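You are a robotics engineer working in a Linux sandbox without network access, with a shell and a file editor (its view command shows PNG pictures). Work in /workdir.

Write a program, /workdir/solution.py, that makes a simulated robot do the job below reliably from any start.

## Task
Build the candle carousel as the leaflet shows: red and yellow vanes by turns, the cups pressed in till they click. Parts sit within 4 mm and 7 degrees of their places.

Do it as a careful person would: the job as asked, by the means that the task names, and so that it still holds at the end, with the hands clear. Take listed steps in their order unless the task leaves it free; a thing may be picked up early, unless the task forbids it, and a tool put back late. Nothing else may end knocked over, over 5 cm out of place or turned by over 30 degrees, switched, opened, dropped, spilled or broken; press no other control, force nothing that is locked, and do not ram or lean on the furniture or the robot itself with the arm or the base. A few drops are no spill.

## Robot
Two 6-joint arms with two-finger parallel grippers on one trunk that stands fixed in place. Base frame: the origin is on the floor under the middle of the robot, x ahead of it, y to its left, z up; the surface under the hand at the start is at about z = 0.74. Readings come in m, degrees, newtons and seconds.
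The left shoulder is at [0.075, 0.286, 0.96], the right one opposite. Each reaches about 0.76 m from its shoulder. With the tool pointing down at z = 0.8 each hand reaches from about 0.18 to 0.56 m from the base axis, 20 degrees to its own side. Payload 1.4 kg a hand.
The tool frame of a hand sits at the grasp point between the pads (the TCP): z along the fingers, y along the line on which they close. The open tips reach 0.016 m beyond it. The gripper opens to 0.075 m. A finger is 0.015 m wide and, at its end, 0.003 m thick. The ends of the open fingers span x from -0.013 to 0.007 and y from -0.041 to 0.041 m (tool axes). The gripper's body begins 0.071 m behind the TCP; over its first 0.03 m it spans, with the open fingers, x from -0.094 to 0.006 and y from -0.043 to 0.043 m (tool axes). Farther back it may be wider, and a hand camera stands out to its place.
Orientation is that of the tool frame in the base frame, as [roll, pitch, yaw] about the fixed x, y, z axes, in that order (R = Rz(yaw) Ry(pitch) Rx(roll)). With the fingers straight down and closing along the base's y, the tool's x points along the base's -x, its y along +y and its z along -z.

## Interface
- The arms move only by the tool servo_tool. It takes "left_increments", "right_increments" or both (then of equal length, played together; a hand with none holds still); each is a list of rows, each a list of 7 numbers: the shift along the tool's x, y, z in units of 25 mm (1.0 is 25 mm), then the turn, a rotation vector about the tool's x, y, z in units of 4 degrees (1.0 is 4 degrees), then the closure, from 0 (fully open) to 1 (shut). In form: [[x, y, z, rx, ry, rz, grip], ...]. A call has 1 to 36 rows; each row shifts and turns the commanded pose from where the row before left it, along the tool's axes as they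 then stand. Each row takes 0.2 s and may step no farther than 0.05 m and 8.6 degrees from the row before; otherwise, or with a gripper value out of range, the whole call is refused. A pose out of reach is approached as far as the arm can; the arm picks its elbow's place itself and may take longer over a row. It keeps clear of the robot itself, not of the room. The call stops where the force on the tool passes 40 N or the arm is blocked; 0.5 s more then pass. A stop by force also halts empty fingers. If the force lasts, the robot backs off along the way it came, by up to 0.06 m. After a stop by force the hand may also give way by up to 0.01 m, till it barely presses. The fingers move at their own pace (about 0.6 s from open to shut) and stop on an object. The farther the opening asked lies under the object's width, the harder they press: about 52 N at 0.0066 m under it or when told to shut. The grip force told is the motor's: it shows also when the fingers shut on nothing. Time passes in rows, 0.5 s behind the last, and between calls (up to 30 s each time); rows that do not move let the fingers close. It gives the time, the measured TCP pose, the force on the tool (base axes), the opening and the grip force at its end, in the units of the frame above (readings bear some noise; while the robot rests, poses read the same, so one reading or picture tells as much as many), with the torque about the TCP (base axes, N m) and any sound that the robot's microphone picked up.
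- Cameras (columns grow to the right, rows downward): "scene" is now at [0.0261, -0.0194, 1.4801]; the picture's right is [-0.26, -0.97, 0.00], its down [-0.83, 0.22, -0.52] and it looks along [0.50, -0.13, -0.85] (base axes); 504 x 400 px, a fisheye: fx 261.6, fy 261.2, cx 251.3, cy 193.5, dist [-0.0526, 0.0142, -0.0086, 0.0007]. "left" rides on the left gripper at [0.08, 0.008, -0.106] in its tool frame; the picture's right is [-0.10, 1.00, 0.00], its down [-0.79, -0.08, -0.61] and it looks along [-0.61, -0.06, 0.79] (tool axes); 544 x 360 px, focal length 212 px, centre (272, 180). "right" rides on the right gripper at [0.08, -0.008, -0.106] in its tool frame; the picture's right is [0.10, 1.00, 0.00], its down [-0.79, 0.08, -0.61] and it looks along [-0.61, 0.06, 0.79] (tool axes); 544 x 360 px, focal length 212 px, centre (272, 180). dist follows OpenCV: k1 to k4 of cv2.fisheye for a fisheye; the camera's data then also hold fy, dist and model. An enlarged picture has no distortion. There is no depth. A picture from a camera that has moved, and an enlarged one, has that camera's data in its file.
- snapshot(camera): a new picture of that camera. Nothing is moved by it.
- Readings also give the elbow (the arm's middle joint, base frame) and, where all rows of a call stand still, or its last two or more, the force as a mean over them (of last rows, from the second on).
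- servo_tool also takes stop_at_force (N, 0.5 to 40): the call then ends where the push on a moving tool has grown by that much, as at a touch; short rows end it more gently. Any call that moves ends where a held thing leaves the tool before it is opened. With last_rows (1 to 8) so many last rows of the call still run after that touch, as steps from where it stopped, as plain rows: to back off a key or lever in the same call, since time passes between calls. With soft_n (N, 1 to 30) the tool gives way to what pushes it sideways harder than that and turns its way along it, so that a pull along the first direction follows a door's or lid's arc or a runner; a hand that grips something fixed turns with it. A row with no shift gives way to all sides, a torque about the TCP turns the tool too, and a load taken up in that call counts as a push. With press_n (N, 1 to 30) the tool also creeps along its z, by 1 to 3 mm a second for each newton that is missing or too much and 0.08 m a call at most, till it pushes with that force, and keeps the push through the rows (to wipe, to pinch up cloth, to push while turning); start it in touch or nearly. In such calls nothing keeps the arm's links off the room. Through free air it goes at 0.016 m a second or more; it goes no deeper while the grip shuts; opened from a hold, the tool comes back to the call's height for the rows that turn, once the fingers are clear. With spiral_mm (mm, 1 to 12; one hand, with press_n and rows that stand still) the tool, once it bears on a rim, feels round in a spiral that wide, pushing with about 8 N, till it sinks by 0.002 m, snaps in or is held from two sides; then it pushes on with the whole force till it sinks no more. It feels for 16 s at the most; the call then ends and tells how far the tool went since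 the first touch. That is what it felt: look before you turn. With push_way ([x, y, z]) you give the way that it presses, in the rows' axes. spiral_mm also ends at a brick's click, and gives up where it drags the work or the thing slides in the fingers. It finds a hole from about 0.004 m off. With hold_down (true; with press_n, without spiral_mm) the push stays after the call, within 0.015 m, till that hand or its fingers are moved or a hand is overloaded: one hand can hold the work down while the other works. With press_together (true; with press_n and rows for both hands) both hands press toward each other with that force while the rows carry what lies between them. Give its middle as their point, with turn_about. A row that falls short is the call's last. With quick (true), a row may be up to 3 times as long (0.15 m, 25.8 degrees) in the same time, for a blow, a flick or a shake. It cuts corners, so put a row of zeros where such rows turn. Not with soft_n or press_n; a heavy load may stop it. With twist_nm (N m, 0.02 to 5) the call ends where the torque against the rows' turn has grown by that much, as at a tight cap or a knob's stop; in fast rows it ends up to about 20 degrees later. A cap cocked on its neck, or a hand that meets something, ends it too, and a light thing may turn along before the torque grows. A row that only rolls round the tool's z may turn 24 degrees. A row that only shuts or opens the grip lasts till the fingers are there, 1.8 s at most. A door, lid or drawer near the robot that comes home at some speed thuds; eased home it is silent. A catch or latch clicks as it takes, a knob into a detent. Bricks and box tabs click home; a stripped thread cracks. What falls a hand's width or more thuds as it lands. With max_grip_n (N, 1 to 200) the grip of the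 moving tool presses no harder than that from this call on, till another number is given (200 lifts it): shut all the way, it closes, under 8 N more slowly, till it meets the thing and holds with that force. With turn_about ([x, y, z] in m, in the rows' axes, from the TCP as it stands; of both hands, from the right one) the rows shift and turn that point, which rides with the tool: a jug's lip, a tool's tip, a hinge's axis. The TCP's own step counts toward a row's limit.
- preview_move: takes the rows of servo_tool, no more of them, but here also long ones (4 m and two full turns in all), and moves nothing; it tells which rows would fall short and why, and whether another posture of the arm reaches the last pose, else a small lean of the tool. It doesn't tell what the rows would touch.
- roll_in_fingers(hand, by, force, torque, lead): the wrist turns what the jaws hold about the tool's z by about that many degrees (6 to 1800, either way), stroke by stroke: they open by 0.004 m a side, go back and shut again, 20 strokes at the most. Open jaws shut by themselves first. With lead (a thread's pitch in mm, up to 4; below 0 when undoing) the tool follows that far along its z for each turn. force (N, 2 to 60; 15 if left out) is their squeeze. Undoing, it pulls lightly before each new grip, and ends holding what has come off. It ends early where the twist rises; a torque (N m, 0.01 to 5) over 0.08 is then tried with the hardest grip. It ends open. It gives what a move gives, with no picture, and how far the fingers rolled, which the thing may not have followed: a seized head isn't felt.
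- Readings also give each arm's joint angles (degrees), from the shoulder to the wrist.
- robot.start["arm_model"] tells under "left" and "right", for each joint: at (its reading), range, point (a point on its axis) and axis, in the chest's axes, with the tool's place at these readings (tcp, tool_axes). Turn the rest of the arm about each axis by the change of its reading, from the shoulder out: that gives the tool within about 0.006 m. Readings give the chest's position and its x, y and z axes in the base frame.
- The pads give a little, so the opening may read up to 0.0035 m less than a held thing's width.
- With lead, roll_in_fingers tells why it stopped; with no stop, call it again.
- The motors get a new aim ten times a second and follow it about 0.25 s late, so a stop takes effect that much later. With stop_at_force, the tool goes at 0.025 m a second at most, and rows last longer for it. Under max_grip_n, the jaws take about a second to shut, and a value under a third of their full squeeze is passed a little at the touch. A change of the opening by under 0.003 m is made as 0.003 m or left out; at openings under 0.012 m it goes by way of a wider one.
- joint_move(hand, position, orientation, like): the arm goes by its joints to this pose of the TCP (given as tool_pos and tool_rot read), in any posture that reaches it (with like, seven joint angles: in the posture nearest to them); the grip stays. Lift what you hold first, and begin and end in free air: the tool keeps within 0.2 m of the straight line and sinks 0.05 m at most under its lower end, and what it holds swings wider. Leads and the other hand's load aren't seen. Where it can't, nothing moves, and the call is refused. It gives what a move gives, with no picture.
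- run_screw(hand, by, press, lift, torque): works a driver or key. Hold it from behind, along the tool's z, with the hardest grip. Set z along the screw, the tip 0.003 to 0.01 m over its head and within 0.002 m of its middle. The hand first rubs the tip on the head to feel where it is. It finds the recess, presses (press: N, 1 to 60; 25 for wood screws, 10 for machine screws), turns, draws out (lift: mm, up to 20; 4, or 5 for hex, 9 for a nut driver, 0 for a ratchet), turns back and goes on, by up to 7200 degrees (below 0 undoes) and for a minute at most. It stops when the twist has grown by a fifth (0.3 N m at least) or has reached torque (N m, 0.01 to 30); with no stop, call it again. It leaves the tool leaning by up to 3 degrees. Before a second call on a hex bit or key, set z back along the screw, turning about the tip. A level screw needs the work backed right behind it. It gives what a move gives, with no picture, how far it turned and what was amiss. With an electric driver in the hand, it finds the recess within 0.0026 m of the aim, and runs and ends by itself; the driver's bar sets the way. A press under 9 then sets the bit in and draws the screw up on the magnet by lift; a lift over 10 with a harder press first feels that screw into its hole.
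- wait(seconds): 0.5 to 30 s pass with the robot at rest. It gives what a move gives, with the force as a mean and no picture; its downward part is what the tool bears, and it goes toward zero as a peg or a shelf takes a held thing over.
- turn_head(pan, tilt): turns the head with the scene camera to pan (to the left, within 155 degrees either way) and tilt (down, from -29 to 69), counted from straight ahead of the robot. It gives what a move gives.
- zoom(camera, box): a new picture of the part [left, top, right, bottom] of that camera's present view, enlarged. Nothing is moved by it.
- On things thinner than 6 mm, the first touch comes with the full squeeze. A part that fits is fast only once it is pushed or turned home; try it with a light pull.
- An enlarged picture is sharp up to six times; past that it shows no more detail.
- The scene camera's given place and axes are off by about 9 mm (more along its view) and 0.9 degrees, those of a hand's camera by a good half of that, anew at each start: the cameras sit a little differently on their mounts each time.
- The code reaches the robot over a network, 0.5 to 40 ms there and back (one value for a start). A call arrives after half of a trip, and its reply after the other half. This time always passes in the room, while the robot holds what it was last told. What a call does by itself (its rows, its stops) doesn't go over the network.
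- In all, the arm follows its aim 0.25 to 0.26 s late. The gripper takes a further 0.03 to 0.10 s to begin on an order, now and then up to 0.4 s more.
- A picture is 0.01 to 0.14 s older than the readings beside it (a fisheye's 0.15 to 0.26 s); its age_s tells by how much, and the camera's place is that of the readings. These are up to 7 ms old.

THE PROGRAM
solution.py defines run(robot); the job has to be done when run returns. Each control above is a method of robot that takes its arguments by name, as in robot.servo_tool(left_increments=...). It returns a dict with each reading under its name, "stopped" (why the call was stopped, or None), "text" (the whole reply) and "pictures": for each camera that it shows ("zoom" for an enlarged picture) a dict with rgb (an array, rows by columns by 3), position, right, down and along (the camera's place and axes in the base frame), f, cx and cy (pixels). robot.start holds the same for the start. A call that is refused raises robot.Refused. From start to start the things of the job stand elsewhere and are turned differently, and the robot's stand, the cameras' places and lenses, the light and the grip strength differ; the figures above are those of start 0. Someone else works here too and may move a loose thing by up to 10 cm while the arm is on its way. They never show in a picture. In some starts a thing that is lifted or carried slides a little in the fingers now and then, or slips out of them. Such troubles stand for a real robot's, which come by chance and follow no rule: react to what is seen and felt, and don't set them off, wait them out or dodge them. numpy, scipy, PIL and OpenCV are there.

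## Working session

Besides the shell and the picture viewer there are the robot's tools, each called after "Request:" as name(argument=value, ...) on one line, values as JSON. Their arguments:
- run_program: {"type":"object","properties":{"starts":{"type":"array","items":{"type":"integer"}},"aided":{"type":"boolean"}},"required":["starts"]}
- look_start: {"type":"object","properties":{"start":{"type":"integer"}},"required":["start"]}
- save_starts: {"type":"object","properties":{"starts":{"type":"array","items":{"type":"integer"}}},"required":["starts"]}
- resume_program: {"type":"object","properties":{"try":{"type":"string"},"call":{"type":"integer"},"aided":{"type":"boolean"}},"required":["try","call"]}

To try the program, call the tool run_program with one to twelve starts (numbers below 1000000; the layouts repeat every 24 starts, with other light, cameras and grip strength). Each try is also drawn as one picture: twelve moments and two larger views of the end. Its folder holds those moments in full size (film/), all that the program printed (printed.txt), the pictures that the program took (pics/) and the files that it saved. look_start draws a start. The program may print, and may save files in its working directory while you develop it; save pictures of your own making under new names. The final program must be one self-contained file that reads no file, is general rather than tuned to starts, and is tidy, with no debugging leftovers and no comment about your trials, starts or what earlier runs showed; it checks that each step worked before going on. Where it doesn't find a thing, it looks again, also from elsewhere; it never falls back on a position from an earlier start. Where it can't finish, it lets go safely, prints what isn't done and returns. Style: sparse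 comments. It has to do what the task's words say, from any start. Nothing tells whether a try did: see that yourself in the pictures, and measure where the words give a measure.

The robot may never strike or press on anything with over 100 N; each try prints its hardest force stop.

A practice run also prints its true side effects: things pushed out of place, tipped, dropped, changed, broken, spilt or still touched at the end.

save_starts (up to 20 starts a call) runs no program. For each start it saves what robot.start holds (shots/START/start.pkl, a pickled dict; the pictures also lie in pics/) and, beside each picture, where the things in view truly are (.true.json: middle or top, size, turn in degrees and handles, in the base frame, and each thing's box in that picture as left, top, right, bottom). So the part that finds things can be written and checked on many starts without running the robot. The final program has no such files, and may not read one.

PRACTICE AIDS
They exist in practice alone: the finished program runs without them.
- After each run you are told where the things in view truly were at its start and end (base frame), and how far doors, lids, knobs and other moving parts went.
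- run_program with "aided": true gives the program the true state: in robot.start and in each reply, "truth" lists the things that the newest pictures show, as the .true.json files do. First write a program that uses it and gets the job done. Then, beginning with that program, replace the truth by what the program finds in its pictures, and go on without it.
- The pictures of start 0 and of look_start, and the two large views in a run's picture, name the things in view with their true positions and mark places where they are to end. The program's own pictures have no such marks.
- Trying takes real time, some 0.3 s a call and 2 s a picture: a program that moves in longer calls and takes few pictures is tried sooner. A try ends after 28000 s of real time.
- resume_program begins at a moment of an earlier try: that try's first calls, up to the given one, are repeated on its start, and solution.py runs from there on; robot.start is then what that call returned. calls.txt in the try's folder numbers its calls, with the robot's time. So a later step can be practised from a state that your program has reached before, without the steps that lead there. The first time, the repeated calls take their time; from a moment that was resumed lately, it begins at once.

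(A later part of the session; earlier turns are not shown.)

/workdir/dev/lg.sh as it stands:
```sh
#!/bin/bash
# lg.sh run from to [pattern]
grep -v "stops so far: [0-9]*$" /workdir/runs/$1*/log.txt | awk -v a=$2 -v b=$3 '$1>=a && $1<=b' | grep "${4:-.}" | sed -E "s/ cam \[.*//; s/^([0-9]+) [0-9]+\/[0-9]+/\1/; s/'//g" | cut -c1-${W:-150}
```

```bash
cd /workdir && W=220 dev/lg.sh 029_start43 0 2000 "TROUBLE\|ROUTE\|FETCH\|SLEW\|CRANK\|TEXT"
```

```text
69 ROUTE turntable 1.30 loose right 0.66 [0.3 1.5 121.3]  right 0.64 0 lean 50.24 49.99
72 ROUTE turntable 1.30 loose right 0.66 [-1.5 -0.0 121.3]  right 0.64 0 lean 48.69 49.99
85 ROUTE turntable 0.21 held right 0.00 [-0.7 0.1 119.7]  right 0.21 0 lean 48.05 49.33
122 ROUTE pumpkin 1.25 loose right 0.48 [-6.8 -1.2 32.8]  right 0.77 0 lean 50.16 50.15
125 ROUTE pumpkin 1.22 loose right 0.46 [-2.4 6.5 32.8]  right 0.77 0 lean 51.22 50.15
138 ROUTE pumpkin 0.63 held right 0.00 [-2.3 6.8 33.5]  right 0.63 0 lean 50.52 52.48
144 TROUBLE the pumpkin cant be fitted as it is held
156 ROUTE pumpkin 0.61 held right 0.00 [-2.0 5.9 34.3]  right 0.61 0 lean 29.40 48.52
185 ROUTE pumpkin 1.33 loose right 0.54 [-4.4 -5.3 32.8]  right 0.79 0 lean 50.13 49.93
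199 ROUTE pumpkin 0.64 held right 0.00 [-3.2 -4.3 32.9]  right 0.64 0 lean 49.79 53.14
234 ROUTE pumpkin 1.34 loose left 0.56 [1.2 6.8 32.8]  left 0.78 0 lean 49.94 50.13
247 ROUTE pumpkin 0.52 held left 0.00 [1.4 6.6 34.4]  left 0.52 0 lean 50.21 52.05
280 ROUTE cup 1.21 loose left 0.51 [-2.9 -3.4 35.8]  left 0.70 0 lean 30.15 30.00
295 ROUTE cup 0.53 held left 0.00 [-1.9 -2.7 35.8]  left 0.53 0 lean 30.22 30.51
314 TEXT servo_tool heard: snap
326 ROUTE cup 1.78 loose right 0.77 [-1.0 -5.7 34.9]  right 1.02 0 lean 40.12 40.00
345 ROUTE cup 0.98 held right 0.00 [-1.8 -9.7 34.8]  right 0.98 0 lean 39.89 39.94
381 TEXT servo_tool heard: snap
394 ROUTE cup 4.65 loose left 0.56 [-4.4 3.7 34.9]  left 4.09 0 lean 40.22 40.00
407 ROUTE cup 4.06 held left 0.00 [-4.3 3.2 34.7]  left 4.06 0 lean 38.93 40.00
416 TROUBLE the cup cant be fitted as it is held
431 ROUTE cup 4.33 held left 0.00 [-4.2 3.1 34.6]  left 4.33 0 lean 30.18 40.52
438 TROUBLE the cup cant be fitted as it is held
448 ROUTE cup 4.63 held left 0.00 [-4.3 3.3 34.8] stop left 0.31 0 lean 30.45 40.66
466 ROUTE cup 3.81 loose right 0.49 [2.0 -5.4 34.9]  right 3.32 0 lean 39.91 40.00
480 ROUTE cup 3.17 held right 0.00 [2.5 -6.6 36.3]  right 3.17 0 lean 40.25 39.67
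491 TROUBLE the right hand doesnt reach that far
502 ROUTE cup 3.57 held right 0.00 [2.6 -5.7 36.1]  right 3.57 0 lean 30.49 40.16
519 TROUBLE the right hand was stopped (it met something)
526 TEXT servo_tool stopped in row 14 (right hand): the arm was blocked; the commanded pose is now the measured one
526 TROUBLE again the right arm was stopped on its way (stopped in row 14 (right hand): the arm was blocked; the commanded pose is now the measured one)
535 ROUTE cup 4.04 held right 0.00 [2.7 -6.0 38.6]  right 4.04 0 lean 29.33 39.79
559 TEXT servo_tool stopped in row 4 (right hand): the arm was blocked; the commanded pose is now the measured one
561 TROUBLE the cup doesnt click
575 ROUTE cup 4.50 held right 0.00 [2.5 -5.8 40.9]  right 4.50 0 lean 29.45 40.88
593 TROUBLE the right hand was stopped (it met something)
606 ROUTE cup 5.11 held right 0.00 [2.8 -7.1 42.3]  right 5.11 0 lean 29.81 42.76
626 TEXT servo_tool stopped in row 4 (right hand): the arm was blocked; the commanded pose is now the measured one
630 TROUBLE the cup doesnt click
643 ROUTE cup 5.65 held right 0.00 [2.7 -6.4 41.8]  right 5.65 0 lean 29.42 43.73
671 TEXT servo_tool stopped in row 4 (right hand): the arm was blocked; the commanded pose is now the measured one
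673 TROUBLE the cup doesnt click
687 ROUTE cup 5.47 held right 0.00 [2.9 -6.9 41.9]  right 5.47 0 lean 29.26 44.16
714 TEXT servo_tool stopped in row 4 (right hand): the arm was blocked; the commanded pose is now the measured one
715 TROUBLE the cup doesnt click
735 ROUTE cup 5.87 held right 0.00 [2.9 -6.9 41.7] stop right 0.26 0 lean 29.21 44.53
753 ROUTE cup 5.13 loose left 0.50 [1.2 6.8 33.8]  left 4.63 0 lean 50.12 50.00
768 ROUTE cup 4.53 held left 0.00 [1.1 7.4 34.0]  left 4.53 0 lean 49.86 50.14
792 TROUBLE the left hand doesnt reach that far
814 ROUTE cup 7.62 held left 0.00 [0.9 6.7 33.7] stop left 0.32 0 lean 27.70 50.89
831 ROUTE cup 6.78 loose right 0.49 [2.0 -5.4 34.9]  right 6.28 0 lean 39.90 40.00
847 ROUTE cup 6.66 held right 0.00 [3.2 -7.6 36.0]  right 6.66 0 lean 40.20 40.34
880 TEXT servo_tool heard: snap | stopped in row 4 (right hand): the arm was blocked; the commanded pose is now the measured one
894 ROUTE candle 0.49 loose left 0.25 [-1.1 -0.6 63.5]  left 0.25 0 lean 41.96 40.00
910 ROUTE candle 0.20 held left 0.00 [-3.2 -2.1 65.8]  left 0.20 0 lean 44.75 47.77
947 ROUTE candle 0.56 loose left 0.25 [-1.0 0.8 63.5]  left 0.31 0 lean 40.55 40.00
963 ROUTE candle 0.26 held left 0.00 [0.1 -0.2 64.4]  left 0.26 0 lean 43.77 45.19
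1002 ROUTE candle 0.66 loose left 0.32 [-1.3 -1.1 63.0]  left 0.33 0 lean 61.91 60.00
1021 ROUTE candle 0.29 held left 0.00 [-1.4 -1.6 64.8]  left 0.29 0 lean 59.92 61.16
1056 ROUTE hub 2.36 loose right 1.66 [-2.0 -5.4 17.9]  right 0.70 0 lean 39.86 40.32
1071 ROUTE hub 0.32 held right 0.00 [-1.7 -5.4 17.0]  right 0.32 0 lean 39.60 40.86
1111 ROUTE red vane 1.21 loose right 0.88 [53.1 -2.2 28.5]  right 0.33 0 lean 64.31 63.80
1115 ROUTE red vane 1.27 loose right 0.86 [71.1 -2.2 28.5]  right 0.41 0 lean 61.75 63.80
1130 ROUTE red vane 0.24 held right 0.00 [68.9 -7.6 29.1]  right 0.24 0 lean 61.65 62.58
1167 ROUTE red vane 2.43 loose left 0.80 [-1.5 -0.0 33.5] meet right 0.45 0 lean 42.58 69.12
1182 ROUTE red vane 1.63 held left 0.00 [-0.4 -0.4 32.1] meet right 0.45 0 lean 42.64 69.12
1199 ROUTE red vane 0.39 held right 0.00 [56.1 -2.3 29.1]  right 0.39 0 lean 60.04 68.76
1230 ROUTE red vane 3.15 loose left 1.14 [2.5 -0.0 36.5] meet right 0.87 -120 lean 28.89 60.13
1230 CRANK -120 -80 -11 right 0.82 [0.47 -0.08 0.97] 31.76
1253 ROUTE red vane 3.01 loose left 1.14 [2.5 -0.0 36.5] meet right 0.72 -40 lean 28.89 59.79
1253 CRANK -40 -40 -16 right 0.60 [0.54 -0.11 0.97] 48.74
1272 ROUTE red vane 2.59 loose left 1.14 [2.5 -0.0 36.5] meet right 0.29 0 lean 28.89 59.92
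1288 ROUTE red vane 1.51 held left 0.00 [6.6 -0.4 35.9] meet right 0.29 0 lean 29.36 59.92
1305 ROUTE red vane 0.22 held right 0.00 [58.8 -2.3 28.0]  right 0.22 0 lean 51.14 60.10
1344 ROUTE yellow vane 2.41 loose right 0.78 [89.1 -2.2 28.5]  right 1.62 -40 lean 63.15 64.14
1344 CRANK -40 -40 -14 right 0.60 [0.47 -0.08 0.97] 31.76
1364 ROUTE yellow vane 1.98 loose right 0.78 [89.1 -2.2 28.5]  right 1.19 0 lean 63.15 63.69
1367 ROUTE yellow vane 1.93 loose right 0.89 [71.6 -2.4 28.6]  right 1.04 0 lean 59.42 61.26
1387 TROUBLE there is no way to bring the yellow vane to its place
1397 TROUBLE there is no way to bring the yellow vane to its place
1404 TROUBLE there is no way to bring the yellow vane to its place
1411 TROUBLE there is no way to bring the yellow vane to its place
```

View /workdir/runs/029_start43/film.png

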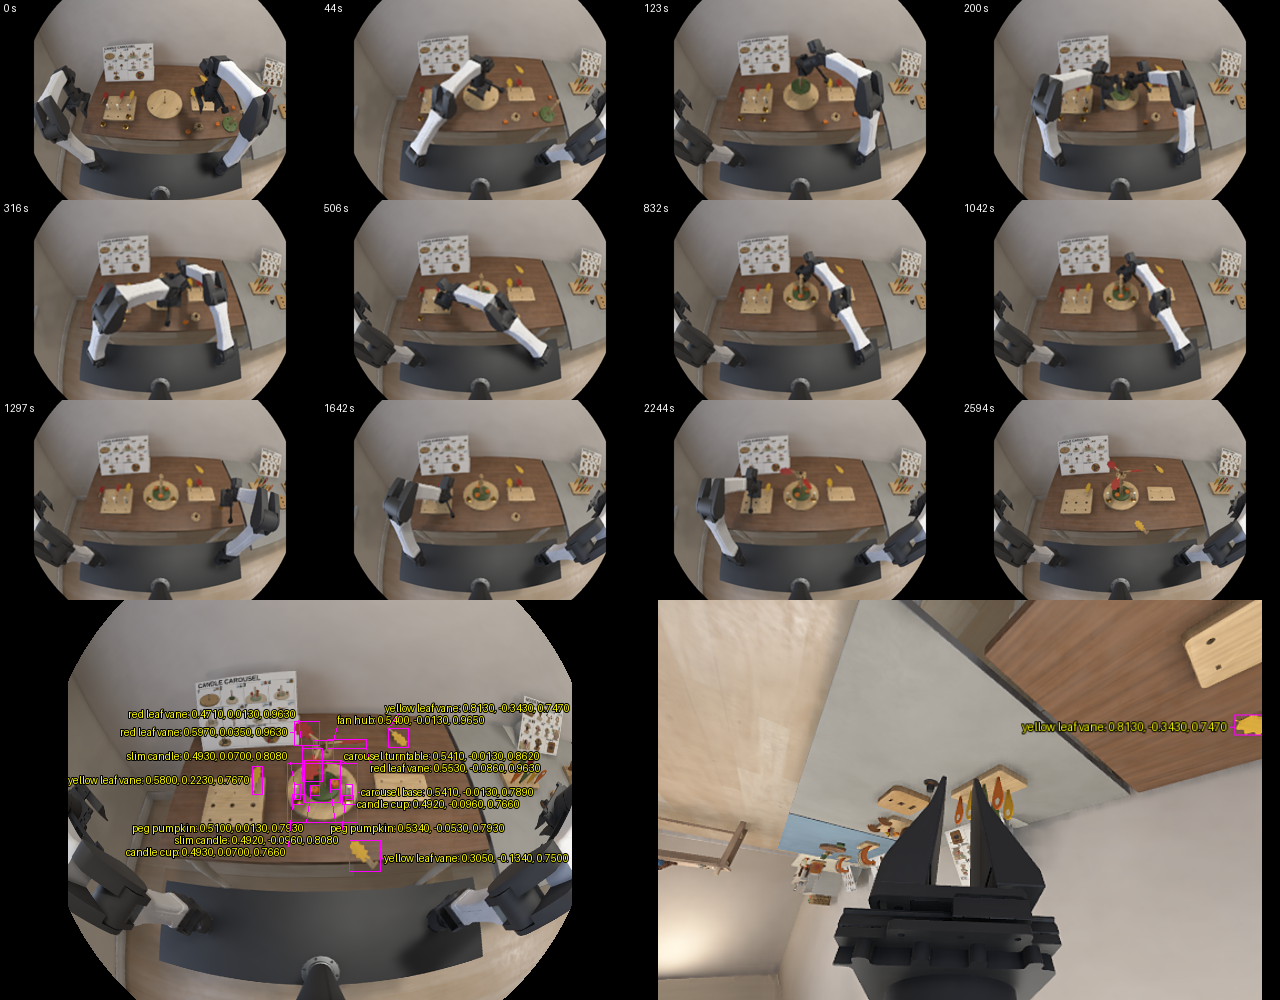

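```bash
cd /workdir && W=200 dev/lg.sh 029_start43 1335 1440; ls runs/029_start43/ck*
```

```text
1343 carousel [0.79 0.63 0.64 0.61 0.65 0.71 0.00 0.64 0.72 0.76 0.72 0.67 0.83 0.79 0.81] [0.54 -0.01] [0.0, 20.4, -160.6]
1344 CHECKPOINT 1344 
1344 ROUTE yellow vane 2.41 loose right 0.78 [89.1 -2.2 28.5]  right 1.62 -40 lean 63.15 64.14
1344 CRANK -40 -40 -14 right 0.60 [0.47 -0.08 0.97] 31.76
1353 at grasp [0.09 0.21 0.32 0.45 -0.01 0.22]
1363 doubtful turntable 5
1363 carousel [0.77 0.64 0.64 0.57 0.64 0.71 0.00 0.63 0.51 0.75 0.74 0.67 0.83 0.71 0.84] [0.54 -0.01] [0.0, 20.5, 160.1]
1364 CHECKPOINT 1364 
1364 ROUTE yellow vane 1.98 loose right 0.78 [89.1 -2.2 28.5]  right 1.19 0 lean 63.15 63.69
1366 closer yellow vane 0.68 [-7.6 -9.8 -2.6 -2.0 -0.4 -1.0]
1367 CHECKPOINT 1367 
1367 ROUTE yellow vane 1.93 loose right 0.89 [71.6 -2.4 28.6]  right 1.04 0 lean 59.42 61.26
1369 closer yellow vane 0.63 [1.0 4.5 0.9 1.5 -1.0 0.2]
1379 at grasp [-0.46 0.26 -0.00 -0.17 -0.64 0.10]
1380 closed yellow vane 1.90 1.50 26.30
1381 drawn 10.03 1.50 [0.40 -0.40 -0.60]
1382 drawn 18.84 1.50 [-2.7 1.0 0.8]
1384 bears [1.2 -0.1 -0.8]
1386 observe [yellow vane] [0.38] 0 0 [0.57 0.24] [220.0 256.0] [2.6 -1.3 -0.1 -2.1 0.0 0.6]
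1387 CHECKPOINT 1387 
1387 TROUBLE there is no way to bring the yellow vane to its place
1391 observe [yellow vane] [0.70] 5 0 [0.62 0.81] [224.0 256.0] [-0.4 -0.2 0.3 1.1 0.3 1.0]
1396 carousel [0.75 0.64 0.62 0.74 0.67 0.71 0.00 0.63 0.46 0.75 0.74 0.67 0.84 0.73 0.84] [0.54 -0.01] [0.0, 20.5, 160.1]
1397 CHECKPOINT 1397 
1397 TROUBLE there is no way to bring the yellow vane to its place
1399 observe [yellow vane] [0.42] 0 0 [0.68 0.16] [229.0 211.0] [-0.37 -0.10 0.30 -0.57 0.84 -0.30]
1403 carousel [0.75 0.64 0.62 0.59 0.66 0.72 0.00 0.62 0.48 0.75 0.73 0.66 0.85 0.72 0.85] [0.54 -0.01] [0.0, 20.5, 160.1]
1404 CHECKPOINT 1404 
1404 TROUBLE there is no way to bring the yellow vane to its place
1406 observe [yellow vane] [0.42] 0 0 [0.68 0.16] [224.0 210.0] [0.19 0.16 0.17 0.04 0.23 0.00]
1410 carousel [0.76 0.65 0.61 0.75 0.66 0.72 0.00 0.62 0.52 0.75 0.75 0.67 0.84 0.72 0.84] [0.54 -0.01] [0.0, 20.5, 160.1]
1411 CHECKPOINT 1411 
1411 TROUBLE there is no way to bring the yellow vane to its place
1413 observe [yellow vane] [0.41] 0 0 [0.68 0.16] [225.0 214.0] [-0.00 0.09 0.15 0.39 -0.15 0.31]
1417 carousel [0.75 0.64 0.62 0.74 0.67 0.72 0.00 0.62 0.48 0.75 0.74 0.66 0.85 0.72 0.84] [0.54 -0.01] [0.0, 20.5, 160.1]
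1418 CHECKPOINT 1418 
1421 observe [yellow vane] [0.74] 0 0 [0.78 0.76] [228.0 209.0] [-0.1 -0.0 -0.2 1.2 -0.3 -0.2]
1433 carousel [0.77 0.63 0.62 0.59 0.64 0.71 0.00 0.63 0.50 0.76 0.73 0.67 0.84 0.72 0.84] [0.54 -0.01] [0.0, 20.4, 160.1]
1433 seated? yellow vane 0.11 184
1433 seated? yellow vane 0.01 162
1433 seated? yellow vane 0.09 189
runs/029_start43/ck0069.pkl
runs/029_start43/ck0072.pkl
runs/029_start43/ck0085.pkl
runs/029_start43/ck0122.pkl
runs/029_start43/ck0125.pkl
runs/029_start43/ck0138.pkl
runs/029_start43/ck0156.pkl
runs/029_start43/ck0185.pkl
runs/029_start43/ck0199.pkl
runs/029_start43/ck0234.pkl
runs/029_start43/ck0247.pkl
runs/029_start43/ck0280.pkl
runs/029_start43/ck0295.pkl
runs/029_start43/ck0326.pkl
runs/029_start43/ck0345.pkl
runs/029_start43/ck0394.pkl
runs/029_start43/ck0407.pkl
runs/029_start43/ck0431.pkl
runs/029_start43/ck0448.pkl
runs/029_start43/ck0466.pkl
runs/029_start43/ck0480.pkl
runs/029_start43/ck0502.pkl
runs/029_start43/ck0535.pkl
runs/029_start43/ck0575.pkl
runs/029_start43/ck0606.pkl
runs/029_start43/ck0643.pkl
runs/029_start43/ck0687.pkl
runs/029_start43/ck0735.pkl
runs/029_start43/ck0753.pkl
runs/029_start43/ck0768.pkl
runs/029_start43/ck0814.pkl
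runs/029_start43/ck0831.pkl
runs/029_start43/ck0847.pkl
runs/029_start43/ck0894.pkl
runs/029_start43/ck0910.pkl
runs/029_start43/ck0947.pkl
runs/029_start43/ck0963.pkl
runs/029_start43/ck1002.pkl
runs/029_start43/ck1021.pkl
runs/029_start43/ck1056.pkl
runs/029_start43/ck1071.pkl
runs/029_start43/ck1111.pkl
runs/029_start43/ck1115.pkl
runs/029_start43/ck1130.pkl
runs/029_start43/ck1167.pkl
runs/029_start43/ck1182.pkl
runs/029_start43/ck1199.pkl
runs/029_start43/ck1230.pkl
runs/029_start43/ck1253.pkl
runs/029_start43/ck1272.pkl
runs/029_start43/ck1288.pkl
runs/029_start43/ck1305.pkl
runs/029_start43/ck1344.pkl
runs/029_start43/ck1364.pkl
runs/029_start43/ck1367.pkl
runs/029_start43/ck1387.pkl
runs/029_start43/ck1397.pkl
runs/029_start43/ck1404.pkl
runs/029_start43/ck1411.pkl
runs/029_start43/ck1418.pkl
```

```bash
cd /workdir && cat src/d_arm.py src/e_world.py src/f_motion.py
```

```text
# ---------------------------------------------------------------- the arms

def turns(axis, degrees):
    a = np.radians(degrees)
    i, j = (axis + 1) % 3, (axis + 2) % 3
    T = np.tile(np.eye(4), np.shape(a) + (1, 1))
    T[..., i, i] = T[..., j, j] = np.cos(a)
    T[..., j, i], T[..., i, j] = np.sin(a), -np.sin(a)
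    return T


class Linkage:
    """The arm as its motors read it. Joints: swivel, shoulder, elbow, wrist pitch, wrist side, roll."""
    AXES = (2, 1, 1, 1, 0, 2)
    SQUARE = np.array([0, 0, 90, 90, 90, 0.0])

    def __init__(self, model, chest):
        used = [i for i, a in enumerate(model["axis"]) if np.any(a)]
        at, limits, point, axis = (np.array(model[k], float)[used] for k in ("at", "range", "point", "axis"))
        moved, points, signs = np.eye(4), [], []
        for i in range(6):
            points.append(apply(moved, point[i]))
            signs.append(np.sign((moved[:3, :3] @ axis[i])[self.AXES[i]]))
            moved = moved @ frame(point[i]) @ turn(axis[i], self.SQUARE[i] - at[i]) @ frame(-point[i])
        wrist = np.array([points[5][0], points[0][1], points[4][2]])
        points[0][2] = points[1][2]
        self.root = chest @ frame(points[0])
        self.links = [(b - a) * [1, 0, 1] for a, b in zip(points[:4], points[1:4] + [wrist])]
        self.tool = frame((apply(moved, model["tcp"]) - wrist) * [1, 0, 1], np.diag([-1.0, 1, -1]))
        self.limits = np.sort((limits - self.SQUARE[:, None]) * np.array(signs)[:, None], axis=1)

    def chain(self, q, root):
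        T, frames = root, []
        for i, axis in enumerate(self.AXES):
            if 0 < i < 5:
                T = T @ frame(self.links[i - 1])
            T = T @ turns(axis, q[..., i])
            frames.append(T)
        return frames

    def pose(self, q):
        return self.chain(q, self.root)[-1] @ self.tool

    def solve(self, W):
        """Joint angles for wrist frames given in the root's axes; NaN beyond reach."""
        swivel = np.degrees(np.arctan2(W[..., 1, 3], W[..., 0, 3]))
        W = turns(2, -swivel) @ W
        side = -np.arcsin(np.clip(W[..., 1, 2], -1, 1))
        pitch = np.arctan2(W[..., 0, 2], W[..., 2, 2])
        roll = np.arctan2(W[..., 1, 0], W[..., 1, 1])
        shoulder, upper, fore, drop = (v[2] + 1j * v[0] for v in self.links)
        aim = W[..., 2, 3] + 1j * W[..., 0, 3] - drop * np.exp(1j * pitch) - shoulder
        cos = (np.abs(aim) ** 2 - abs(upper) ** 2 - abs(fore) ** 2) / (2 * abs(upper) * abs(fore))
        elbow = np.where(np.abs(cos) < 1, np.arccos(np.clip(cos, -1, 1)), np.nan) - np.angle(fore / upper)
        lift = np.angle(aim) - np.angle(upper + fore * np.exp(1j * elbow))
        bend = wrap(np.degrees(pitch - lift - elbow) + 90) - 90
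        return np.stack([swivel, np.degrees(lift), np.degrees(elbow), bend, np.degrees(side), np.degrees(roll)], -1)

    def angles(self, T):
        return self.solve(inv(self.root) @ T @ inv(self.tool))


class ArmModel(Linkage):
    """Where the tool truly is: joint offsets, root and tool offsets and sag, learnt from pictures."""

    def __init__(self, model, chest):
        super().__init__(model, chest)
        self.forget()

    def forget(self):
        self.errors = np.concatenate([np.zeros(18), [0.15, 0.08, 0.15]])
        self.doubt = np.diag(np.concatenate([[1, 1.2, 1, 2, 2, 2.5], [22, 18, 6, 0.5, 0.5, 0.8],
                                             [2, 2, 2, 0.4, 0.4, 0.4], [0.2, 0.2, 0.2]]) ** 2)

    def offsets(self, errors):
        scale = np.array([MM] * 3 + [np.pi / 180] * 3)
        return nudge(self.root, errors[6:12] * scale), self.tool @ nudge(np.eye(4), errors[12:18] * scale)

    def slack(self, q, errors):
        upper, fore, hand = np.moveaxis(np.radians(np.cumsum(q[..., 1:4], -1)), -1, 0)
        load = np.stack([1.2 * np.sin(upper) + 0.9 * np.cos(fore), 0.9 * np.cos(fore), -1.5 * np.sin(hand)], -1)
        out = np.zeros(np.shape(q)) + errors[:6]
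        out[..., 1:4] += load * errors[18:]
        return out

    def frames(self, q, errors=None):
        errors = self.errors if errors is None else errors
        root, tool = self.offsets(errors)
        frames = self.chain(q + self.slack(q, errors), root)
        return frames + [frames[-1] @ tool]

    def true_pose(self, q):
        return self.frames(q)[-1]

    def joints_for(self, T):
        root, tool = self.offsets(self.errors)
        q = self.solve(inv(root) @ T @ inv(tool))
        return q - self.slack(q, self.errors)

    def room(self, q):
        """Degrees left before the nearest joint limit; -inf beyond reach."""
        return np.nan_to_num(np.minimum(q - self.limits[:, 0], self.limits[:, 1] - q).min(-1), nan=-np.inf)

    def jacobian(self, q, point):
        frames = self.frames(q)
        axes = np.stack([T[..., :3, a] for T, a in zip(frames, self.AXES)], -2)
        levers = point[..., None, :] - np.stack([T[..., :3, 3] for T in frames[:6]], -2)
        return np.swapaxes(np.concatenate([cross(axes, levers), axes], -1), -1, -2)

    def linearised(self, q, mount):
        seen = self.true_pose(q) @ mount
        H = np.array([gap(self.frames(q, self.errors + 0.01 * e)[-1] @ mount, seen) for e in np.eye(21)]).T / 0.01
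        J = self.jacobian(q, seen[:3, 3]) * np.radians([0.14, 0.04, 0.04, 0.05, 0.06, 0.06])
        return seen, H, J @ J.T + np.linalg.inv(spread(0.4, 0.06))

    def expect(self, q, mount):
        seen, H, play = self.linearised(q, mount)
        return Guess(seen, np.linalg.inv(H @ self.doubt @ H.T + play))

    def learn(self, q, mount, camera):
        """Takes in a camera pose that was fitted starting from `expect`."""
        seen, H, play = self.linearised(q, mount)
        gain = self.doubt @ H.T @ np.linalg.inv(H @ self.doubt @ H.T + play)
        self.errors = self.errors + gain @ gap(camera.pose, seen)
        self.doubt = self.doubt - gain @ (H @ self.doubt @ H.T + play - camera.covariance) @ gain.T


def tool_reading(reply, hand):
    return frame(reply[hand + "_tool_pos"], Rotation.from_euler("xyz", reply[hand + "_tool_rot"], degrees=True).as_matrix())


# ---------------------------------------------------------------- keeping clear

def ball_row(a, b, radius, count):
    return [(*p, radius) for p in np.linspace(a, b, count)]


def finger_balls():
    z, front, back, thick = np.array(FINGER_ROOT + FINGER).T
    balls = []
    for at, count in ((15, 4), (10, 4), (4, 5), (-3, 5), (-11, 6), (-20, 5), (-30, 4), (-42, 4), (-58, 4)):
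        r = np.interp(at, z, thick) / 2
        balls += ball_row((np.interp(at, z, front) - r, r, at), (np.interp(at, z, back) + r, r, at), r, count)
    return np.array(balls) * MM


FINGER_BALLS = finger_balls()
PALM_BALLS = MM * np.array(
    [(x, y, -80, 15) for x in (-6, -31, -56, -81) for y in (-32, -11, 11, 32)] + [(-80, 0, -102, 18)]
    + ball_row((-44, 0, -105), (-44, 0, -140), 32, 2) + ball_row((-5, 0, -120), (68, 0, -119), 8, 7))
LINK_BALLS = {1: MM * np.array(ball_row((0, 0, 90), (0, 0, 264), 48, 4)),
              2: MM * np.array(ball_row((55, 0, 55), (245, 0, 60), 42, 5)),
              3: MM * np.array(ball_row((10, 0, -35), (5, 0, -70), 40, 2)),
              4: MM * np.array(ball_row((0, 0, 0), (60, 0, 0), 38, 3))}
FAR = 0.04


def hand_balls(opening, hand):
    lens = MM * np.array([90, 8 if hand == "left" else -8, -118, 17])
    balls = np.vstack([FINGER_BALLS, FINGER_BALLS * [1, -1, 1, 1], PALM_BALLS, lens])
    moving = np.repeat([0.5, -0.5, 0], [len(FINGER_BALLS), len(FINGER_BALLS), len(PALM_BALLS) + 1])
    return balls[:, :3] + np.multiply.outer(np.multiply.outer(opening, moving), [0, 1, 0]), balls[:, 3]


def carry(T, P):
    """Points P in each of the frames T."""
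    return P @ np.swapaxes(T[..., :3, :3], -1, -2) + T[..., None, :3, 3]


def clearance(centres, radii, things):
    """For each set of balls, the least distance to the table and the things, up to FAR."""
    least = np.minimum((centres[..., 2] - radii).min(-1) - TABLE_Z, FAR)
    lo, hi = centres.min((0, 1)) - radii.max() - FAR, centres.max((0, 1)) + radii.max() + FAR
    for thing in things:
        a, b = thing.bounds()
        if (a < hi).all() and (b > lo).all():
            reach = radii + FAR
            near = np.ones(centres.shape[:2], bool)
            for k in range(3):
                near &= (centres[..., k] > a[k] - reach) & (centres[..., k] < b[k] + reach)
            i, j = np.nonzero(near)
            np.minimum.at(least, i, thing.shape.distance(apply(inv(thing.pose), centres[i, j])) - radii[j] - thing.margin)
    return least


def body_distance(P):
    """How far the points are from the robot's plate, the arms' columns and the head's pole."""
    x, y, z = P[..., 0], np.abs(P[..., 1]), P[..., 2]
    plate = np.hypot(np.maximum(x - 0.168, 0), np.maximum(z - 0.865, 0))
    column = np.hypot(x - 0.03, y - 0.3) - np.where(z < 1.04, 0.092, 0.06)
    return np.minimum(np.minimum(plate, column), np.hypot(x, y) - 0.07)


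class Balls:
    def __init__(self, centres, radii):
        self.centres, self.radii = centres, radii

    def blocks(self, eye, P, *_):
        length = np.linalg.norm(P - eye, axis=1, keepdims=True)
        to = self.centres - eye
        along = (P - eye) / length @ to.T
        return (((to ** 2).sum(1) - along ** 2 < self.radii ** 2) & (along > 0.08) & (along < length)).any(1)


class Thing:
    """`state` is "loose", "held", "set" (in its place) or "scenery"; `margin` is kept clear besides."""

    def __init__(self, name, shape, pose, state="loose", margin=0.0):
        self.name, self.shape, self.pose, self.state, self.margin = name, shape, pose, state, margin
        self.kind, self.holder = KINDS.get(name), None
        self.parent = self.socket = self.seat = self.look = None

    def middle(self):
        return apply(self.pose, self.shape.centre)

    def bounds(self):
        half = np.abs(self.pose[:3, :3]) @ self.shape.half + self.margin
        return self.middle() - half, self.middle() + half


class Socket:
    """A place for a part: its foot comes to lie at `seat` on the parent, `depth` below where the two first meet."""

    def __init__(self, parent, seat, depth):
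        self.parent, self.seat, self.depth = parent, seat, depth

    def pose(self):
        return self.parent.pose @ self.seat

    def rim(self):
        """Points on the part and the parent around where they meet."""
        return apply(self.pose(), np.vstack([box_around([0, 0, self.depth + z], [0.005, 0.005, 0.001]) for z in (0.003, 0.01)]))

    def misfit(self, thing):
        """How far the thing is beside and above its seat in mm, and how far it is turned from it in degrees."""
        T = inv(self.pose()) @ thing.pose
        turned = np.degrees(np.linalg.norm(log_rot(T[:3, :3]))) if thing.kind.family == "vane" else angle(T[:3, 2], UP)
        return np.hypot(*T[:2, 3]) / MM, T[2, 3] / MM, turned

    def resting(self, thing):
        """The thing's pose on the parent once it is let go; a vane droops a little."""
        if thing.kind.family == "vane":
            return self.seat @ shift(z=0.7 * MM) @ turn("y", 2.2)
        return self.seat @ turn("z", heading((inv(self.pose()) @ thing.pose)[:, 0]))

    def receive(self, thing):
        thing.state, thing.parent, thing.socket, thing.holder = "set", self.parent, self, None
        thing.seat = self.resting(thing)
        thing.pose = self.parent.pose @ thing.seat


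SOCKETS = {"turntable": ("base", [shift(z=26 * MM)], 72), "pumpkin": ("turntable", around(41, 0.8, 3), 11.2),
           "cup": ("base", around(96.1, 9.3, 3), 10.7), "candle": ("cup", [shift(z=18.6 * MM)], 16),
           "hub": ("turntable", [shift(z=175.2 * MM)], 16), "vane": ("hub", around(20.6, 2.4, 6), 14.2)}


def free_sockets(cell, kind):
    """The empty places for that kind; red and yellow vanes go by turns."""
    parent_name, seats, depth = SOCKETS[kind.family]
    sockets = []
    for parent in cell.named(parent_name):
        here = [t for t in cell.children(parent) if t.kind.family == kind.family]
        slots = [int(np.argmin([np.abs(t.socket.seat - s).max() for s in seats])) for t in here]
        for i, seat in enumerate(seats):
            by_turns = kind.family != "vane" or all((i - k) % 2 == (t.kind is not kind) for k, t in zip(slots, here))
            if parent.state in ("set", "scenery") and i not in slots and by_turns:
                sockets.append(Socket(parent, seat, depth * MM))
    return sockets


def route(start, goal, nodes, clear_between, lengths):
    """The shortest way over some of the nodes; steps are tried only when they lie on it."""
    nodes = np.vstack([start, goal, nodes])
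    cost = lengths(nodes[:, None] - nodes) + 0.03
    tried = set()
    for _ in range(400):
        before = dijkstra(cost, indices=1, return_predecessors=True)[1]
        way = [0]
        while way[-1] > 1 or len(way) == 1:
            way.append(before[way[-1]])
        if way[-1] != 1:
            return None
        for a, b in zip(way, way[1:]):
            if (a, b) not in tried:
                if not clear_between(nodes[a], nodes[b]):
                    cost[a, b] = cost[b, a] = 0
                    break
                tried.add((a, b))
        else:
            return nodes[way]
    return None


# ---------------------------------------------------------------- moving an arm

class Trouble(Exception):
    """A step didn't work; the message says which."""


def between(A, B, t):
    return nudge(A, gap(B, A) * t)


def leaning(yaw, lean, roll=0.0):
    """The tool pointing down, leant toward `yaw` with its camera beneath, then rolled about the fingers."""
    return turn("z", yaw) @ turn("y", -lean) @ frame(R=np.diag([-1.0, 1, -1])) @ turn("z", roll)


class Arm:
    SWEEP = np.radians([0.55, 0.55, 0.45, 0.28, 0.2, 0.13])
    SWIVEL_PLAY = 0.14
    FRICTION = np.array([0.34, 0.75, 0.5, 0.45, 0.4, 0.25])
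    STIFFNESS = np.radians([80, 80, 80, 10, 10, 10])

    def __init__(self, cell, hand):
        self.cell, self.hand, self.side = cell, hand, 1 if hand == "left" else -1
        start = cell.reply
        self.model = ArmModel(start["arm_model"][hand], frame(start["chest position"], np.array(start["chest axes"]).T))
        self.model.limits[0] = sorted(self.side * np.array([-80, 100]))
        self.model.limits[2, 0] = -68
        self.aim = self.reading = tool_reading(start, hand)
        self.q = self.model.angles(self.reading)
        self.rest = np.array([62.0 * self.side, -12, 0, -20, 0, 0])
        self.opening = self.asked = FULL_OPENING
        self.view = lens_of(start["pictures"][hand])
        self.mount = self.told_mount = inv(self.reading) @ camera_pose(self.view)
        self.gains = np.ones(3)
        self.load = self.hold = self.width = None
        self.sag, self.aim_lost, self.failures = np.zeros(6), False, []

    def read(self, reply):
        self.reading = tool_reading(reply, self.hand)
        self.opening, self.squeeze = reply[self.hand + "_opening"], reply[self.hand + "_grip_force"]
        self.force = np.array(reply[self.hand + "_contact_force"])
        q = self.model.angles(self.reading)
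        if np.isfinite(q).all():
            q[0] = np.clip(self.q[0], q[0] - self.SWIVEL_PLAY, q[0] + self.SWIVEL_PLAY)
            self.q = q
        if self.load:
            self.load.pose = self.pose() @ self.hold

    def pose(self):
        return self.model.true_pose(self.q)

    def camera(self):
        return self.pose() @ self.mount

    def balls(self, q, opening, load=None, flare=0.0):
        """Centres and radii of the balls that fill the arm, and those of a load given as (shape, hold).
        `flare` makes room for the hand to lean by so many radians about the TCP."""
        frames, (hand, radii) = self.model.frames(q), hand_balls(opening, self.hand)
        radii = radii + flare * np.maximum(-hand.reshape(-1, len(radii), 3)[0, :, 2], 0)
        sets = [(frames[i], b[:, :3], b[:, 3]) for i, b in LINK_BALLS.items()] + [(frames[-1], hand, radii)]
        if load:
            skin = apply(load[1], load[0].skin(max(0.006, load[0].radius / 8)))
            sets.append((frames[-1], skin, np.zeros(len(skin))))
        return np.concatenate([carry(T, P) for T, P, _ in sets], -2), np.concatenate([r for _, _, r in sets])

    def holding(self):
        """Whether the fingers are as far apart as the load is wide; their pads give a little."""
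        return self.opening > max(self.width - 0.007, 0.5 * self.width)

    def carried(self):
        return (self.load.shape, self.hold) if self.load else None

    def clearance(self, q, opening, load=None, skip=(), mate=True, flare=0.0):
        centres, radii = self.balls(np.atleast_2d(q), opening, load, flare)
        things = [t for t in self.cell.things if t is not self.load and t not in skip]
        least = clearance(centres, radii, things)
        own = len(LINK_BALLS[1]) + 3
        body = (body_distance(centres[:, own:] - self.model.errors[6:9] * MM) - radii[own:]).min(1)
        least = np.minimum(least, np.where(body < 0, body, FAR))
        if mate:
            other = self.cell.other(self)
            least = np.minimum(least, ball_gaps(centres, radii, *other.balls(other.q, other.opening)) - 0.01)
        return least

    def sweep(self, step):
        return np.linalg.norm(step * self.SWEEP, axis=-1)

    def rows(self, poses, pace):
        rows = []
        for T in poses:
            start, step = self.aim, gap(T, self.aim)
            n = int(max(np.linalg.norm(step[:3]) / pace, np.linalg.norm(step[3:]) / 0.145)) + 1
            for i in range(n):
                before, self.aim = self.aim, T if i == n - 1 else between(start, T, (i + 1) / n)
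                step = inv(before) @ self.aim
                rows.append([*(step[:3, 3] / 0.025), *(np.degrees(log_rot(step[:3, :3])) / 4), 1 - self.asked / FULL_OPENING])
        return np.array(rows).tolist()

    def play(self, joints, pace=0.048, **options):
        """Commands these joint angles in turn; tells why the arm stopped short, if it did."""
        poses = self.model.pose(np.clip(joints, *self.model.limits.T)) if len(joints) else [self.aim]
        rows = self.rows(poses, pace)
        for i in range(0, len(rows), 36):
            reply = self.cell.call("servo_tool", **{self.hand + "_increments": rows[i:i + 36]}, **options)
            if reply["stopped"] or "out of reach" in reply["text"]:
                self.aim, self.aim_lost = self.reading, True
                return reply["stopped"] or "out of reach"
        return None

    def follow(self, legs, force=None):
        """Takes the joints along each leg; the command leads them by their sag and, the way they go, by their friction.
        In touch, `force` is what the load's foot is to push with besides."""
        senses = [np.clip((leg[-1] - leg[0]) / 0.2, -1, 1) for leg in legs]
        sag = self.sag if force is None else self.sag + self.give(force)
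        joints = [leg[1:] + sag + 0.8 * self.FRICTION * sense for leg, sense in zip(legs, senses)]
        taken_up = sag + 0.6 * self.FRICTION * senses[0]
        if (np.abs(taken_up - self.lead()) > self.FRICTION).any():
            joints.insert(0, [self.q + taken_up])
        why = self.play(np.vstack(joints))
        lead, moved = self.lead(), self.q - legs[-1][0]
        if not why and force is None and self.push() < 3.5:
            self.sag += 0.25 * (np.abs(moved) > 0.2) * (lead - 0.8 * self.FRICTION * np.sign(moved) - self.sag)
            self.sag = np.clip(self.sag, lead - self.FRICTION, lead + self.FRICTION)
        return why

    def give(self, force, q=None, point=None):
        """By how many degrees the joints give when a point, unless told the load's foot or the TCP, pushes with that force."""
        if q is None:
            q, point = self.q, (self.load.pose if self.load else self.pose())[:3, 3]
        return force @ self.model.jacobian(q, point)[..., :3, :] / self.STIFFNESS

    def lead(self):
        return np.nan_to_num(self.model.angles(self.aim) - self.q)

    def push(self):
        return float(np.linalg.norm(self.force))

    def regain_aim(self):
        """After a stop the command is known only roughly; a move by the joints to where the arm is sets it afresh."""
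        reply, hand = self.cell.reply, self.hand
        try:
            self.cell.call("joint_move", hand=hand, position=reply[hand + "_tool_pos"], orientation=reply[hand + "_tool_rot"],
                           like=reply[hand + "_joint angles"])
        except self.cell.robot.Refused:
            return
        self.aim, self.sag, self.aim_lost = tool_reading(reply, hand), np.zeros(6), False

    def plan(self, goal, margin, fenced=False, grace=0.0):
        """A clear way to the goal, or None; a fenced one keeps low over the middle of the table.
        Within `grace` of its ends it need be no clearer than they are."""
        opening, load = max(self.opening, self.asked * (not self.load)), self.carried()
        ends = np.array([self.q, goal])
        tools = self.model.true_pose(ends)
        places = tools[:, :3, 3]
        lo = np.minimum(places.min(0) - 0.01, [0.34, -0.48, 0])
        hi = np.maximum(places.max(0) + [0.01, 0.01, 0.06], [0.64, 0.48, 0.92])

        def room(q):
            P = self.model.true_pose(q)[:, :3, 3]
            outside = np.maximum(lo - P, P - hi).max(1) * fenced
            return np.minimum(self.clearance(q, opening, load), FAR - outside)

        at_ends = room(ends)

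        def clear_between(a, b):
            q = np.linspace(a, b, int(self.sweep(b - a) / 0.012) + 2)
            need = (at_ends - 0.002 + 0.12 * np.maximum(self.sweep(q[:, None] - ends) - grace, 0)).min(1)
            return bool((room(q) >= np.minimum(need, margin)).all())

        if clear_between(*ends):
            return ends
        exits = self.model.joints_for(np.vstack([T for d in (0.03, 0.07) for T in (tools @ shift(z=-d), shift(z=d) @ tools)]))
        exits = exits[self.model.room(exits) > 2]
        for count in (30, 120):
            t = np.clip(self.cell.random.uniform(-0.4, 1.4, (8 * count, 1)), 0, 1)
            nodes = ends[0] * (1 - t) + ends[1] * t
            nodes += (self.cell.random.normal(size=nodes.shape) * [14, 16, 16, 22, 20, 20] + [0, -14, 0, 0, 0, 0]) \
                * self.cell.random.uniform(0.2, 1.6, t.shape)
            nodes = nodes[self.model.room(nodes) > 4][:3 * count]
            way = route(*ends, np.vstack([exits, nodes[room(nodes) > margin + 0.005][:count]]), clear_between, self.sweep)
            if way is not None:
                return way
        return None

    def travel(self, goal, margin=0.022):
        """Goes to the joint angles along a way that is clear."""
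        if self.aim_lost and self.clearance(self.q, self.opening, self.carried())[0] > 0.008:
            self.regain_aim()
        for terms in [(margin, True)] * bool(self.load) + [(margin, False), (margin, False, 0.06), (margin / 2, False, 0.06)]:
            way = self.plan(goal, *terms)
            if way is not None:
                break
        else:
            raise Trouble(f"no clear way for the {self.hand} arm")
        legs = []
        for a, b in zip(way, way[1:]):
            T = self.model.pose(np.linspace(a, b, 200))
            shifts = np.linalg.norm(np.diff(T[:, :3, 3], axis=0), axis=1)
            turned = np.linalg.norm(np.diff(T[:, :3, :3], axis=0), axis=(1, 2)) / np.sqrt(2)
            done = np.concatenate([[0], np.cumsum(np.maximum(shifts / 0.042, np.degrees(turned) / 7.6))])
            marks = np.interp(np.linspace(0, done[-1], int(done[-1]) + 2), done, np.linspace(0, 1, 200))
            legs.append(a + np.append(marks, [1.0] * (len(legs) < len(way) - 2))[:, None] * (b - a))
        why = self.follow(legs)
        if why:
            raise Trouble(f"the {self.hand} arm was stopped on its way ({why})")

    def ease(self):
        """Takes the push off whatever the hand bears on."""
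        for _ in range(3):
            if self.push() > 3.5:
                self.play([self.q + self.sag], 0.03)

    def leg(self, T, point, start=None):
        """Joint angles along which a point of the tool goes straight to where it is at the true pose T."""
        now = (self.pose() if start is None else start) @ frame(point)
        left = gap(T @ frame(point), now)
        left[3:] *= np.linalg.norm(left[3:]) > np.radians(0.8)
        n = int(max(np.linalg.norm(left[:3]) / 0.008, np.linalg.norm(left[3:]) / 0.06)) + 3 - (start is not None)
        leg = self.model.joints_for(np.array([nudge(now, left * i / n) for i in range(n + 1)]) @ frame(-point))
        if self.model.room(leg).min() < -1:
            raise Trouble(f"the {self.hand} hand doesn't reach that far")
        return leg + self.q - self.model.joints_for(self.pose())

    def step(self, T, point=np.zeros(3), force=None, limit=8.0):
        why = self.follow([self.leg(T, point)], force)
        if why or self.push() > limit:
            self.ease()
            raise Trouble(f"the {self.hand} hand was stopped ({why or 'it met something'})")

    def reach(self, T, tolerance, axes=np.eye(3), tries=6, point=np.zeros(3)):
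        """Closes in on the true pose T till a point of the tool is within so many mm along the axes."""
        for i in range(tries + 1):
            left = gap(T @ frame(point), self.pose() @ frame(point))
            if (np.abs(left[:3] @ axes) / MM < tolerance).all() and np.linalg.norm(left[3:]) < np.radians(1.2):
                return True
            if i < tries:
                self.step(T, point)
        return False

    def glide(self, T, stride=0.02):
        """Goes straight to the true pose T, setting itself right after each stride."""
        start = self.pose()
        n = int(np.linalg.norm(T[:3, 3] - start[:3, 3]) / stride) + 1
        for i in range(n):
            self.step(between(start, T, (i + 1) / n))

    def retreat(self):
        """Leaves whatever the hand is near, by the clearest of a few short moves."""
        self.ease()
        for _ in range(5):
            now, load = self.pose(), self.carried()
            if self.clearance(self.q, self.opening, load)[0] > 0.012:
                return
            ways = unit([UP, -now[:3, 2], UP - now[:3, 2], UP - 0.3 * now[:3, 2]])
            q = self.model.joints_for(np.array([[shift(*(way * d)) @ now for way in ways] for d in (0.006, 0.012, 0.024)]))
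            able = np.nonzero(self.model.room(q).min(0) > 0)[0]
            if not len(able):
                return
            clear = [self.clearance(q[:, i], self.opening, load).mean() + 0.005 * (i == (load is None)) for i in able]
            self.glide(shift(*(0.024 * ways[able[np.argmax(clear)]])) @ now, 0.013)

    def picture(self, points):
        """An enlarged picture from the hand that holds these points."""
        P, view = apply(inv(self.camera()), points), self.view
        pixels = P[:, :2] / np.maximum(P[:, 2:], 0.02) * view["f"] + [view["cx"], view["cy"]]
        return Picture(self.cell.enlarge(self.hand, view, pixels), self.gains, self.reading @ self.told_mount)

    def screens(self):
        """What this arm hides from a camera."""
        centres, radii = self.balls(self.q, self.opening)
        big = radii > 0.0075
        return [Thing("fingers", fingers(self.opening, True), self.pose()),
                Thing("arm", Balls(centres[big], radii[big]), np.eye(4))]

    def set_opening(self, opening, **options):
        self.asked = float(np.clip(opening, 0, FULL_OPENING))
        self.play([], **options)


def ball_gaps(centres, radii, others, other_radii):
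    near = np.linalg.norm(others - np.clip(others, centres.min((0, 1)), centres.max((0, 1))), axis=1) < other_radii + 0.1
    least = np.full(len(centres), FAR + 0.01)
    if near.any():
        others, other_radii = others[near], other_radii[near]
        i, j = np.nonzero(((centres > others.min(0) - 0.15) & (centres < others.max(0) + 0.15)).all(-1))
        if len(i):
            np.minimum.at(least, i, (cdist(centres[i, j], others) - other_radii).min(1) - radii[j])
    return least
```

```bash
cd /workdir && cat dev/world.py dev/t_why.py; cat src/g_cell.py
```

```text
from replay import *
import time
load(globals(),'y')
def world(run):
    """offline cell with the survey done (cached)"""
    d=data(run); c=Cell(Replay(d)); review(c)
    for a in c.arms: a.q=np.array([62.0 * a.side, -12, 0, -20, 0, 0])
    return c
from t_fake import *
r,c=offline('013_start3'); build(c)
np.set_printoptions(precision=3)
t=c.named('pumpkin','loose')[0]; print(t.pose[:3,3],c.base.pose[:3,3],c.arms[1].model.root[:3,3],c.arms[1].model.links,c.arms[1].model.tool[:3,3])
for a in c.arms:
    S=takes(a,t); print(a.hand,[(round(s.cost,1),int(angle(s.tool[:3,2],-UP)),a.model.joints_for(s.tool).round()) for s in S[:4]])
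    P=puts(a,t,grips_of(t.kind),free_sockets(c,t.kind)); print(' puts',[(round(s.cost,1),int(angle(s.tool[:3,2],-UP))) for s in P[:8]])
print(free_sockets(c,t.kind)[0].pose()[:3,3])
a=c.arms[1]
for lean in (30,40,50,60,70,80):
  for roll in (0,45,90):
    R=[x for x in np.arange(.2,.9,.005) if a.model.room(a.model.joints_for(frame([x,-.3,.77])@leaning(0,lean,roll)))>3]
    q=a.model.joints_for(frame([R[-1],-.3,.77])@leaning(0,lean,roll)); cs,rs=a.balls(q,.05)
    print(lean,roll,'x max %.3f'%R[-1],'low %.3f'%((cs[:,2]-rs).min()-.74),end=' | ')
  print()


# ---------------------------------------------------------------- the robot and its head

def box_around(centre, half):
    return np.asarray(centre) + np.array(list(itertools.product((-1, 1), repeat=3))) * half


class Head:
    def __init__(self, cell):
        self.cell, self.gains, self.load = cell, np.ones(3), None
        cell.call("turn_head", pan=0, tilt=56)
        self.view = lens_of(cell.robot.snapshot(camera="scene")["pictures"]["scene"])
        self.pose = camera_pose(self.view)

    def camera(self):
        return self.pose

    def picture(self, points):
        """An enlarged picture from the head that holds these points."""
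        P, view = apply(inv(self.pose), points), self.view
        off = np.hypot(P[:, 0], P[:, 1]) + 1e-9
        theta = np.arctan2(off, P[:, 2])
        bent = theta * (1 + sum(k * theta ** (2 * i + 2) for i, k in enumerate(view["dist"])))
        pixels = P[:, :2] * (bent / off)[:, None] * [view["f"], view["fy"]] + [view["cx"], view["cy"]]
        return Picture(self.cell.enlarge("scene", view, pixels), self.gains, camera_pose(view))


class Cell:
    def __init__(self, robot):
        self.robot, self.reply, self.things = robot, robot.start, []
        self.arms = [Arm(self, hand) for hand in HANDS]
        self.head = self.base = None
        self.clicks, self.strokes, self.misses = 0, 0, collections.Counter()
        self.random = np.random.default_rng(0)

    def call(self, control, **arguments):
        self.reply = getattr(self.robot, control)(**arguments)
        self.clicks += any(sound in self.reply["text"].partition("heard")[2] for sound in ("snap", "click"))
        for arm in self.arms:
            arm.read(self.reply)
        return self.reply

    def enlarge(self, camera, view, pixels):
        size = view["size"]
        lo, hi = np.clip(pixels.min(0), 0, size), np.clip(pixels.max(0), 0, size)
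        shape = np.ones(2) if camera == "scene" else size / size[0]
        half = shape * min(max(((hi - lo) / shape).max(), size[0] / 6), (size / shape).min()) / 2
        middle = np.clip((lo + hi) / 2, half, size - half)
        box = np.clip([middle - half, middle + half], 0, size).ravel().tolist()
        return self.robot.zoom(camera=camera, box=box)["pictures"]["zoom"]

    def other(self, arm):
        return self.arms[arm is self.arms[0]]

    def named(self, name, state=None):
        return [t for t in self.things if t.name.endswith(name) and state in (None, t.state)]

    def children(self, parent):
        return [t for t in self.things if t.parent is parent]

    def forget(self, thing):
        for child in self.children(thing):
            self.forget(child)
        self.things = [t for t in self.things if t is not thing]

    def settle(self, moved):
        """Brings holds, seats and all that rides on these things in line with their new poses."""
        for thing in moved:
            for arm in self.arms:
                if arm.load is thing:
                    arm.hold = inv(arm.pose()) @ thing.pose
            if thing.parent:
                thing.seat = inv(thing.parent.pose) @ thing.pose
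            for child in self.children(thing):
                if child not in moved:
                    child.pose = thing.pose @ child.seat
                    self.settle([child])

    @contextlib.contextmanager
    def supposing(self, thing, pose):
        """Has the thing stand elsewhere for a while, in thought."""
        before, thing.pose = thing.pose, pose
        self.settle([thing] if thing.state == "set" else [])
        try:
            yield
        finally:
            thing.pose = before
            self.settle([thing] if thing.state == "set" else [])

    def turned(self, degrees):
        turntable = self.named("turntable", "set")[0]
        return self.supposing(turntable, turntable.pose @ turn("z", degrees))

    def park(self, arm):
        """Takes the arm aside; a load stays low over the table."""
        goal = arm.rest
        if arm.load:
            q = arm.model.joints_for(np.array([shift(x, y * arm.side, z) @ leaning(10 * arm.side, 30) for z in np.arange(0.85, 1.1, 0.04)
                                               for x, y in ((0.4, 0.4), (0.45, 0.34), (0.37, 0.32), (0.48, 0.42))]))
            q = q[arm.model.room(q) > 6]
            q[:, 5] = arm.q[5]
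            goal = q[np.argmax(np.minimum(arm.clearance(q, arm.opening, arm.carried(), mate=False), 0.03))]
        if arm.sweep(goal - arm.q) > 0.03:
            arm.travel(goal)

    def screens(self, eye, point, radius, but=(), more=()):
        """The things and arms that may hide something within `radius` of the point."""
        ray, reach = unit(point - eye), np.linalg.norm(point - eye)
        found = []
        for t in [*self.things, *more, *(s for arm in self.arms for s in arm.screens())]:
            if t.name == "arm":
                found.append(t)
            elif t not in but and t.name != "leaflet":
                to = t.middle() - eye
                if np.linalg.norm(to - ray * np.clip(to @ ray, 0, reach)) < radius + t.shape.radius:
                    found.append(t)
        return found
```

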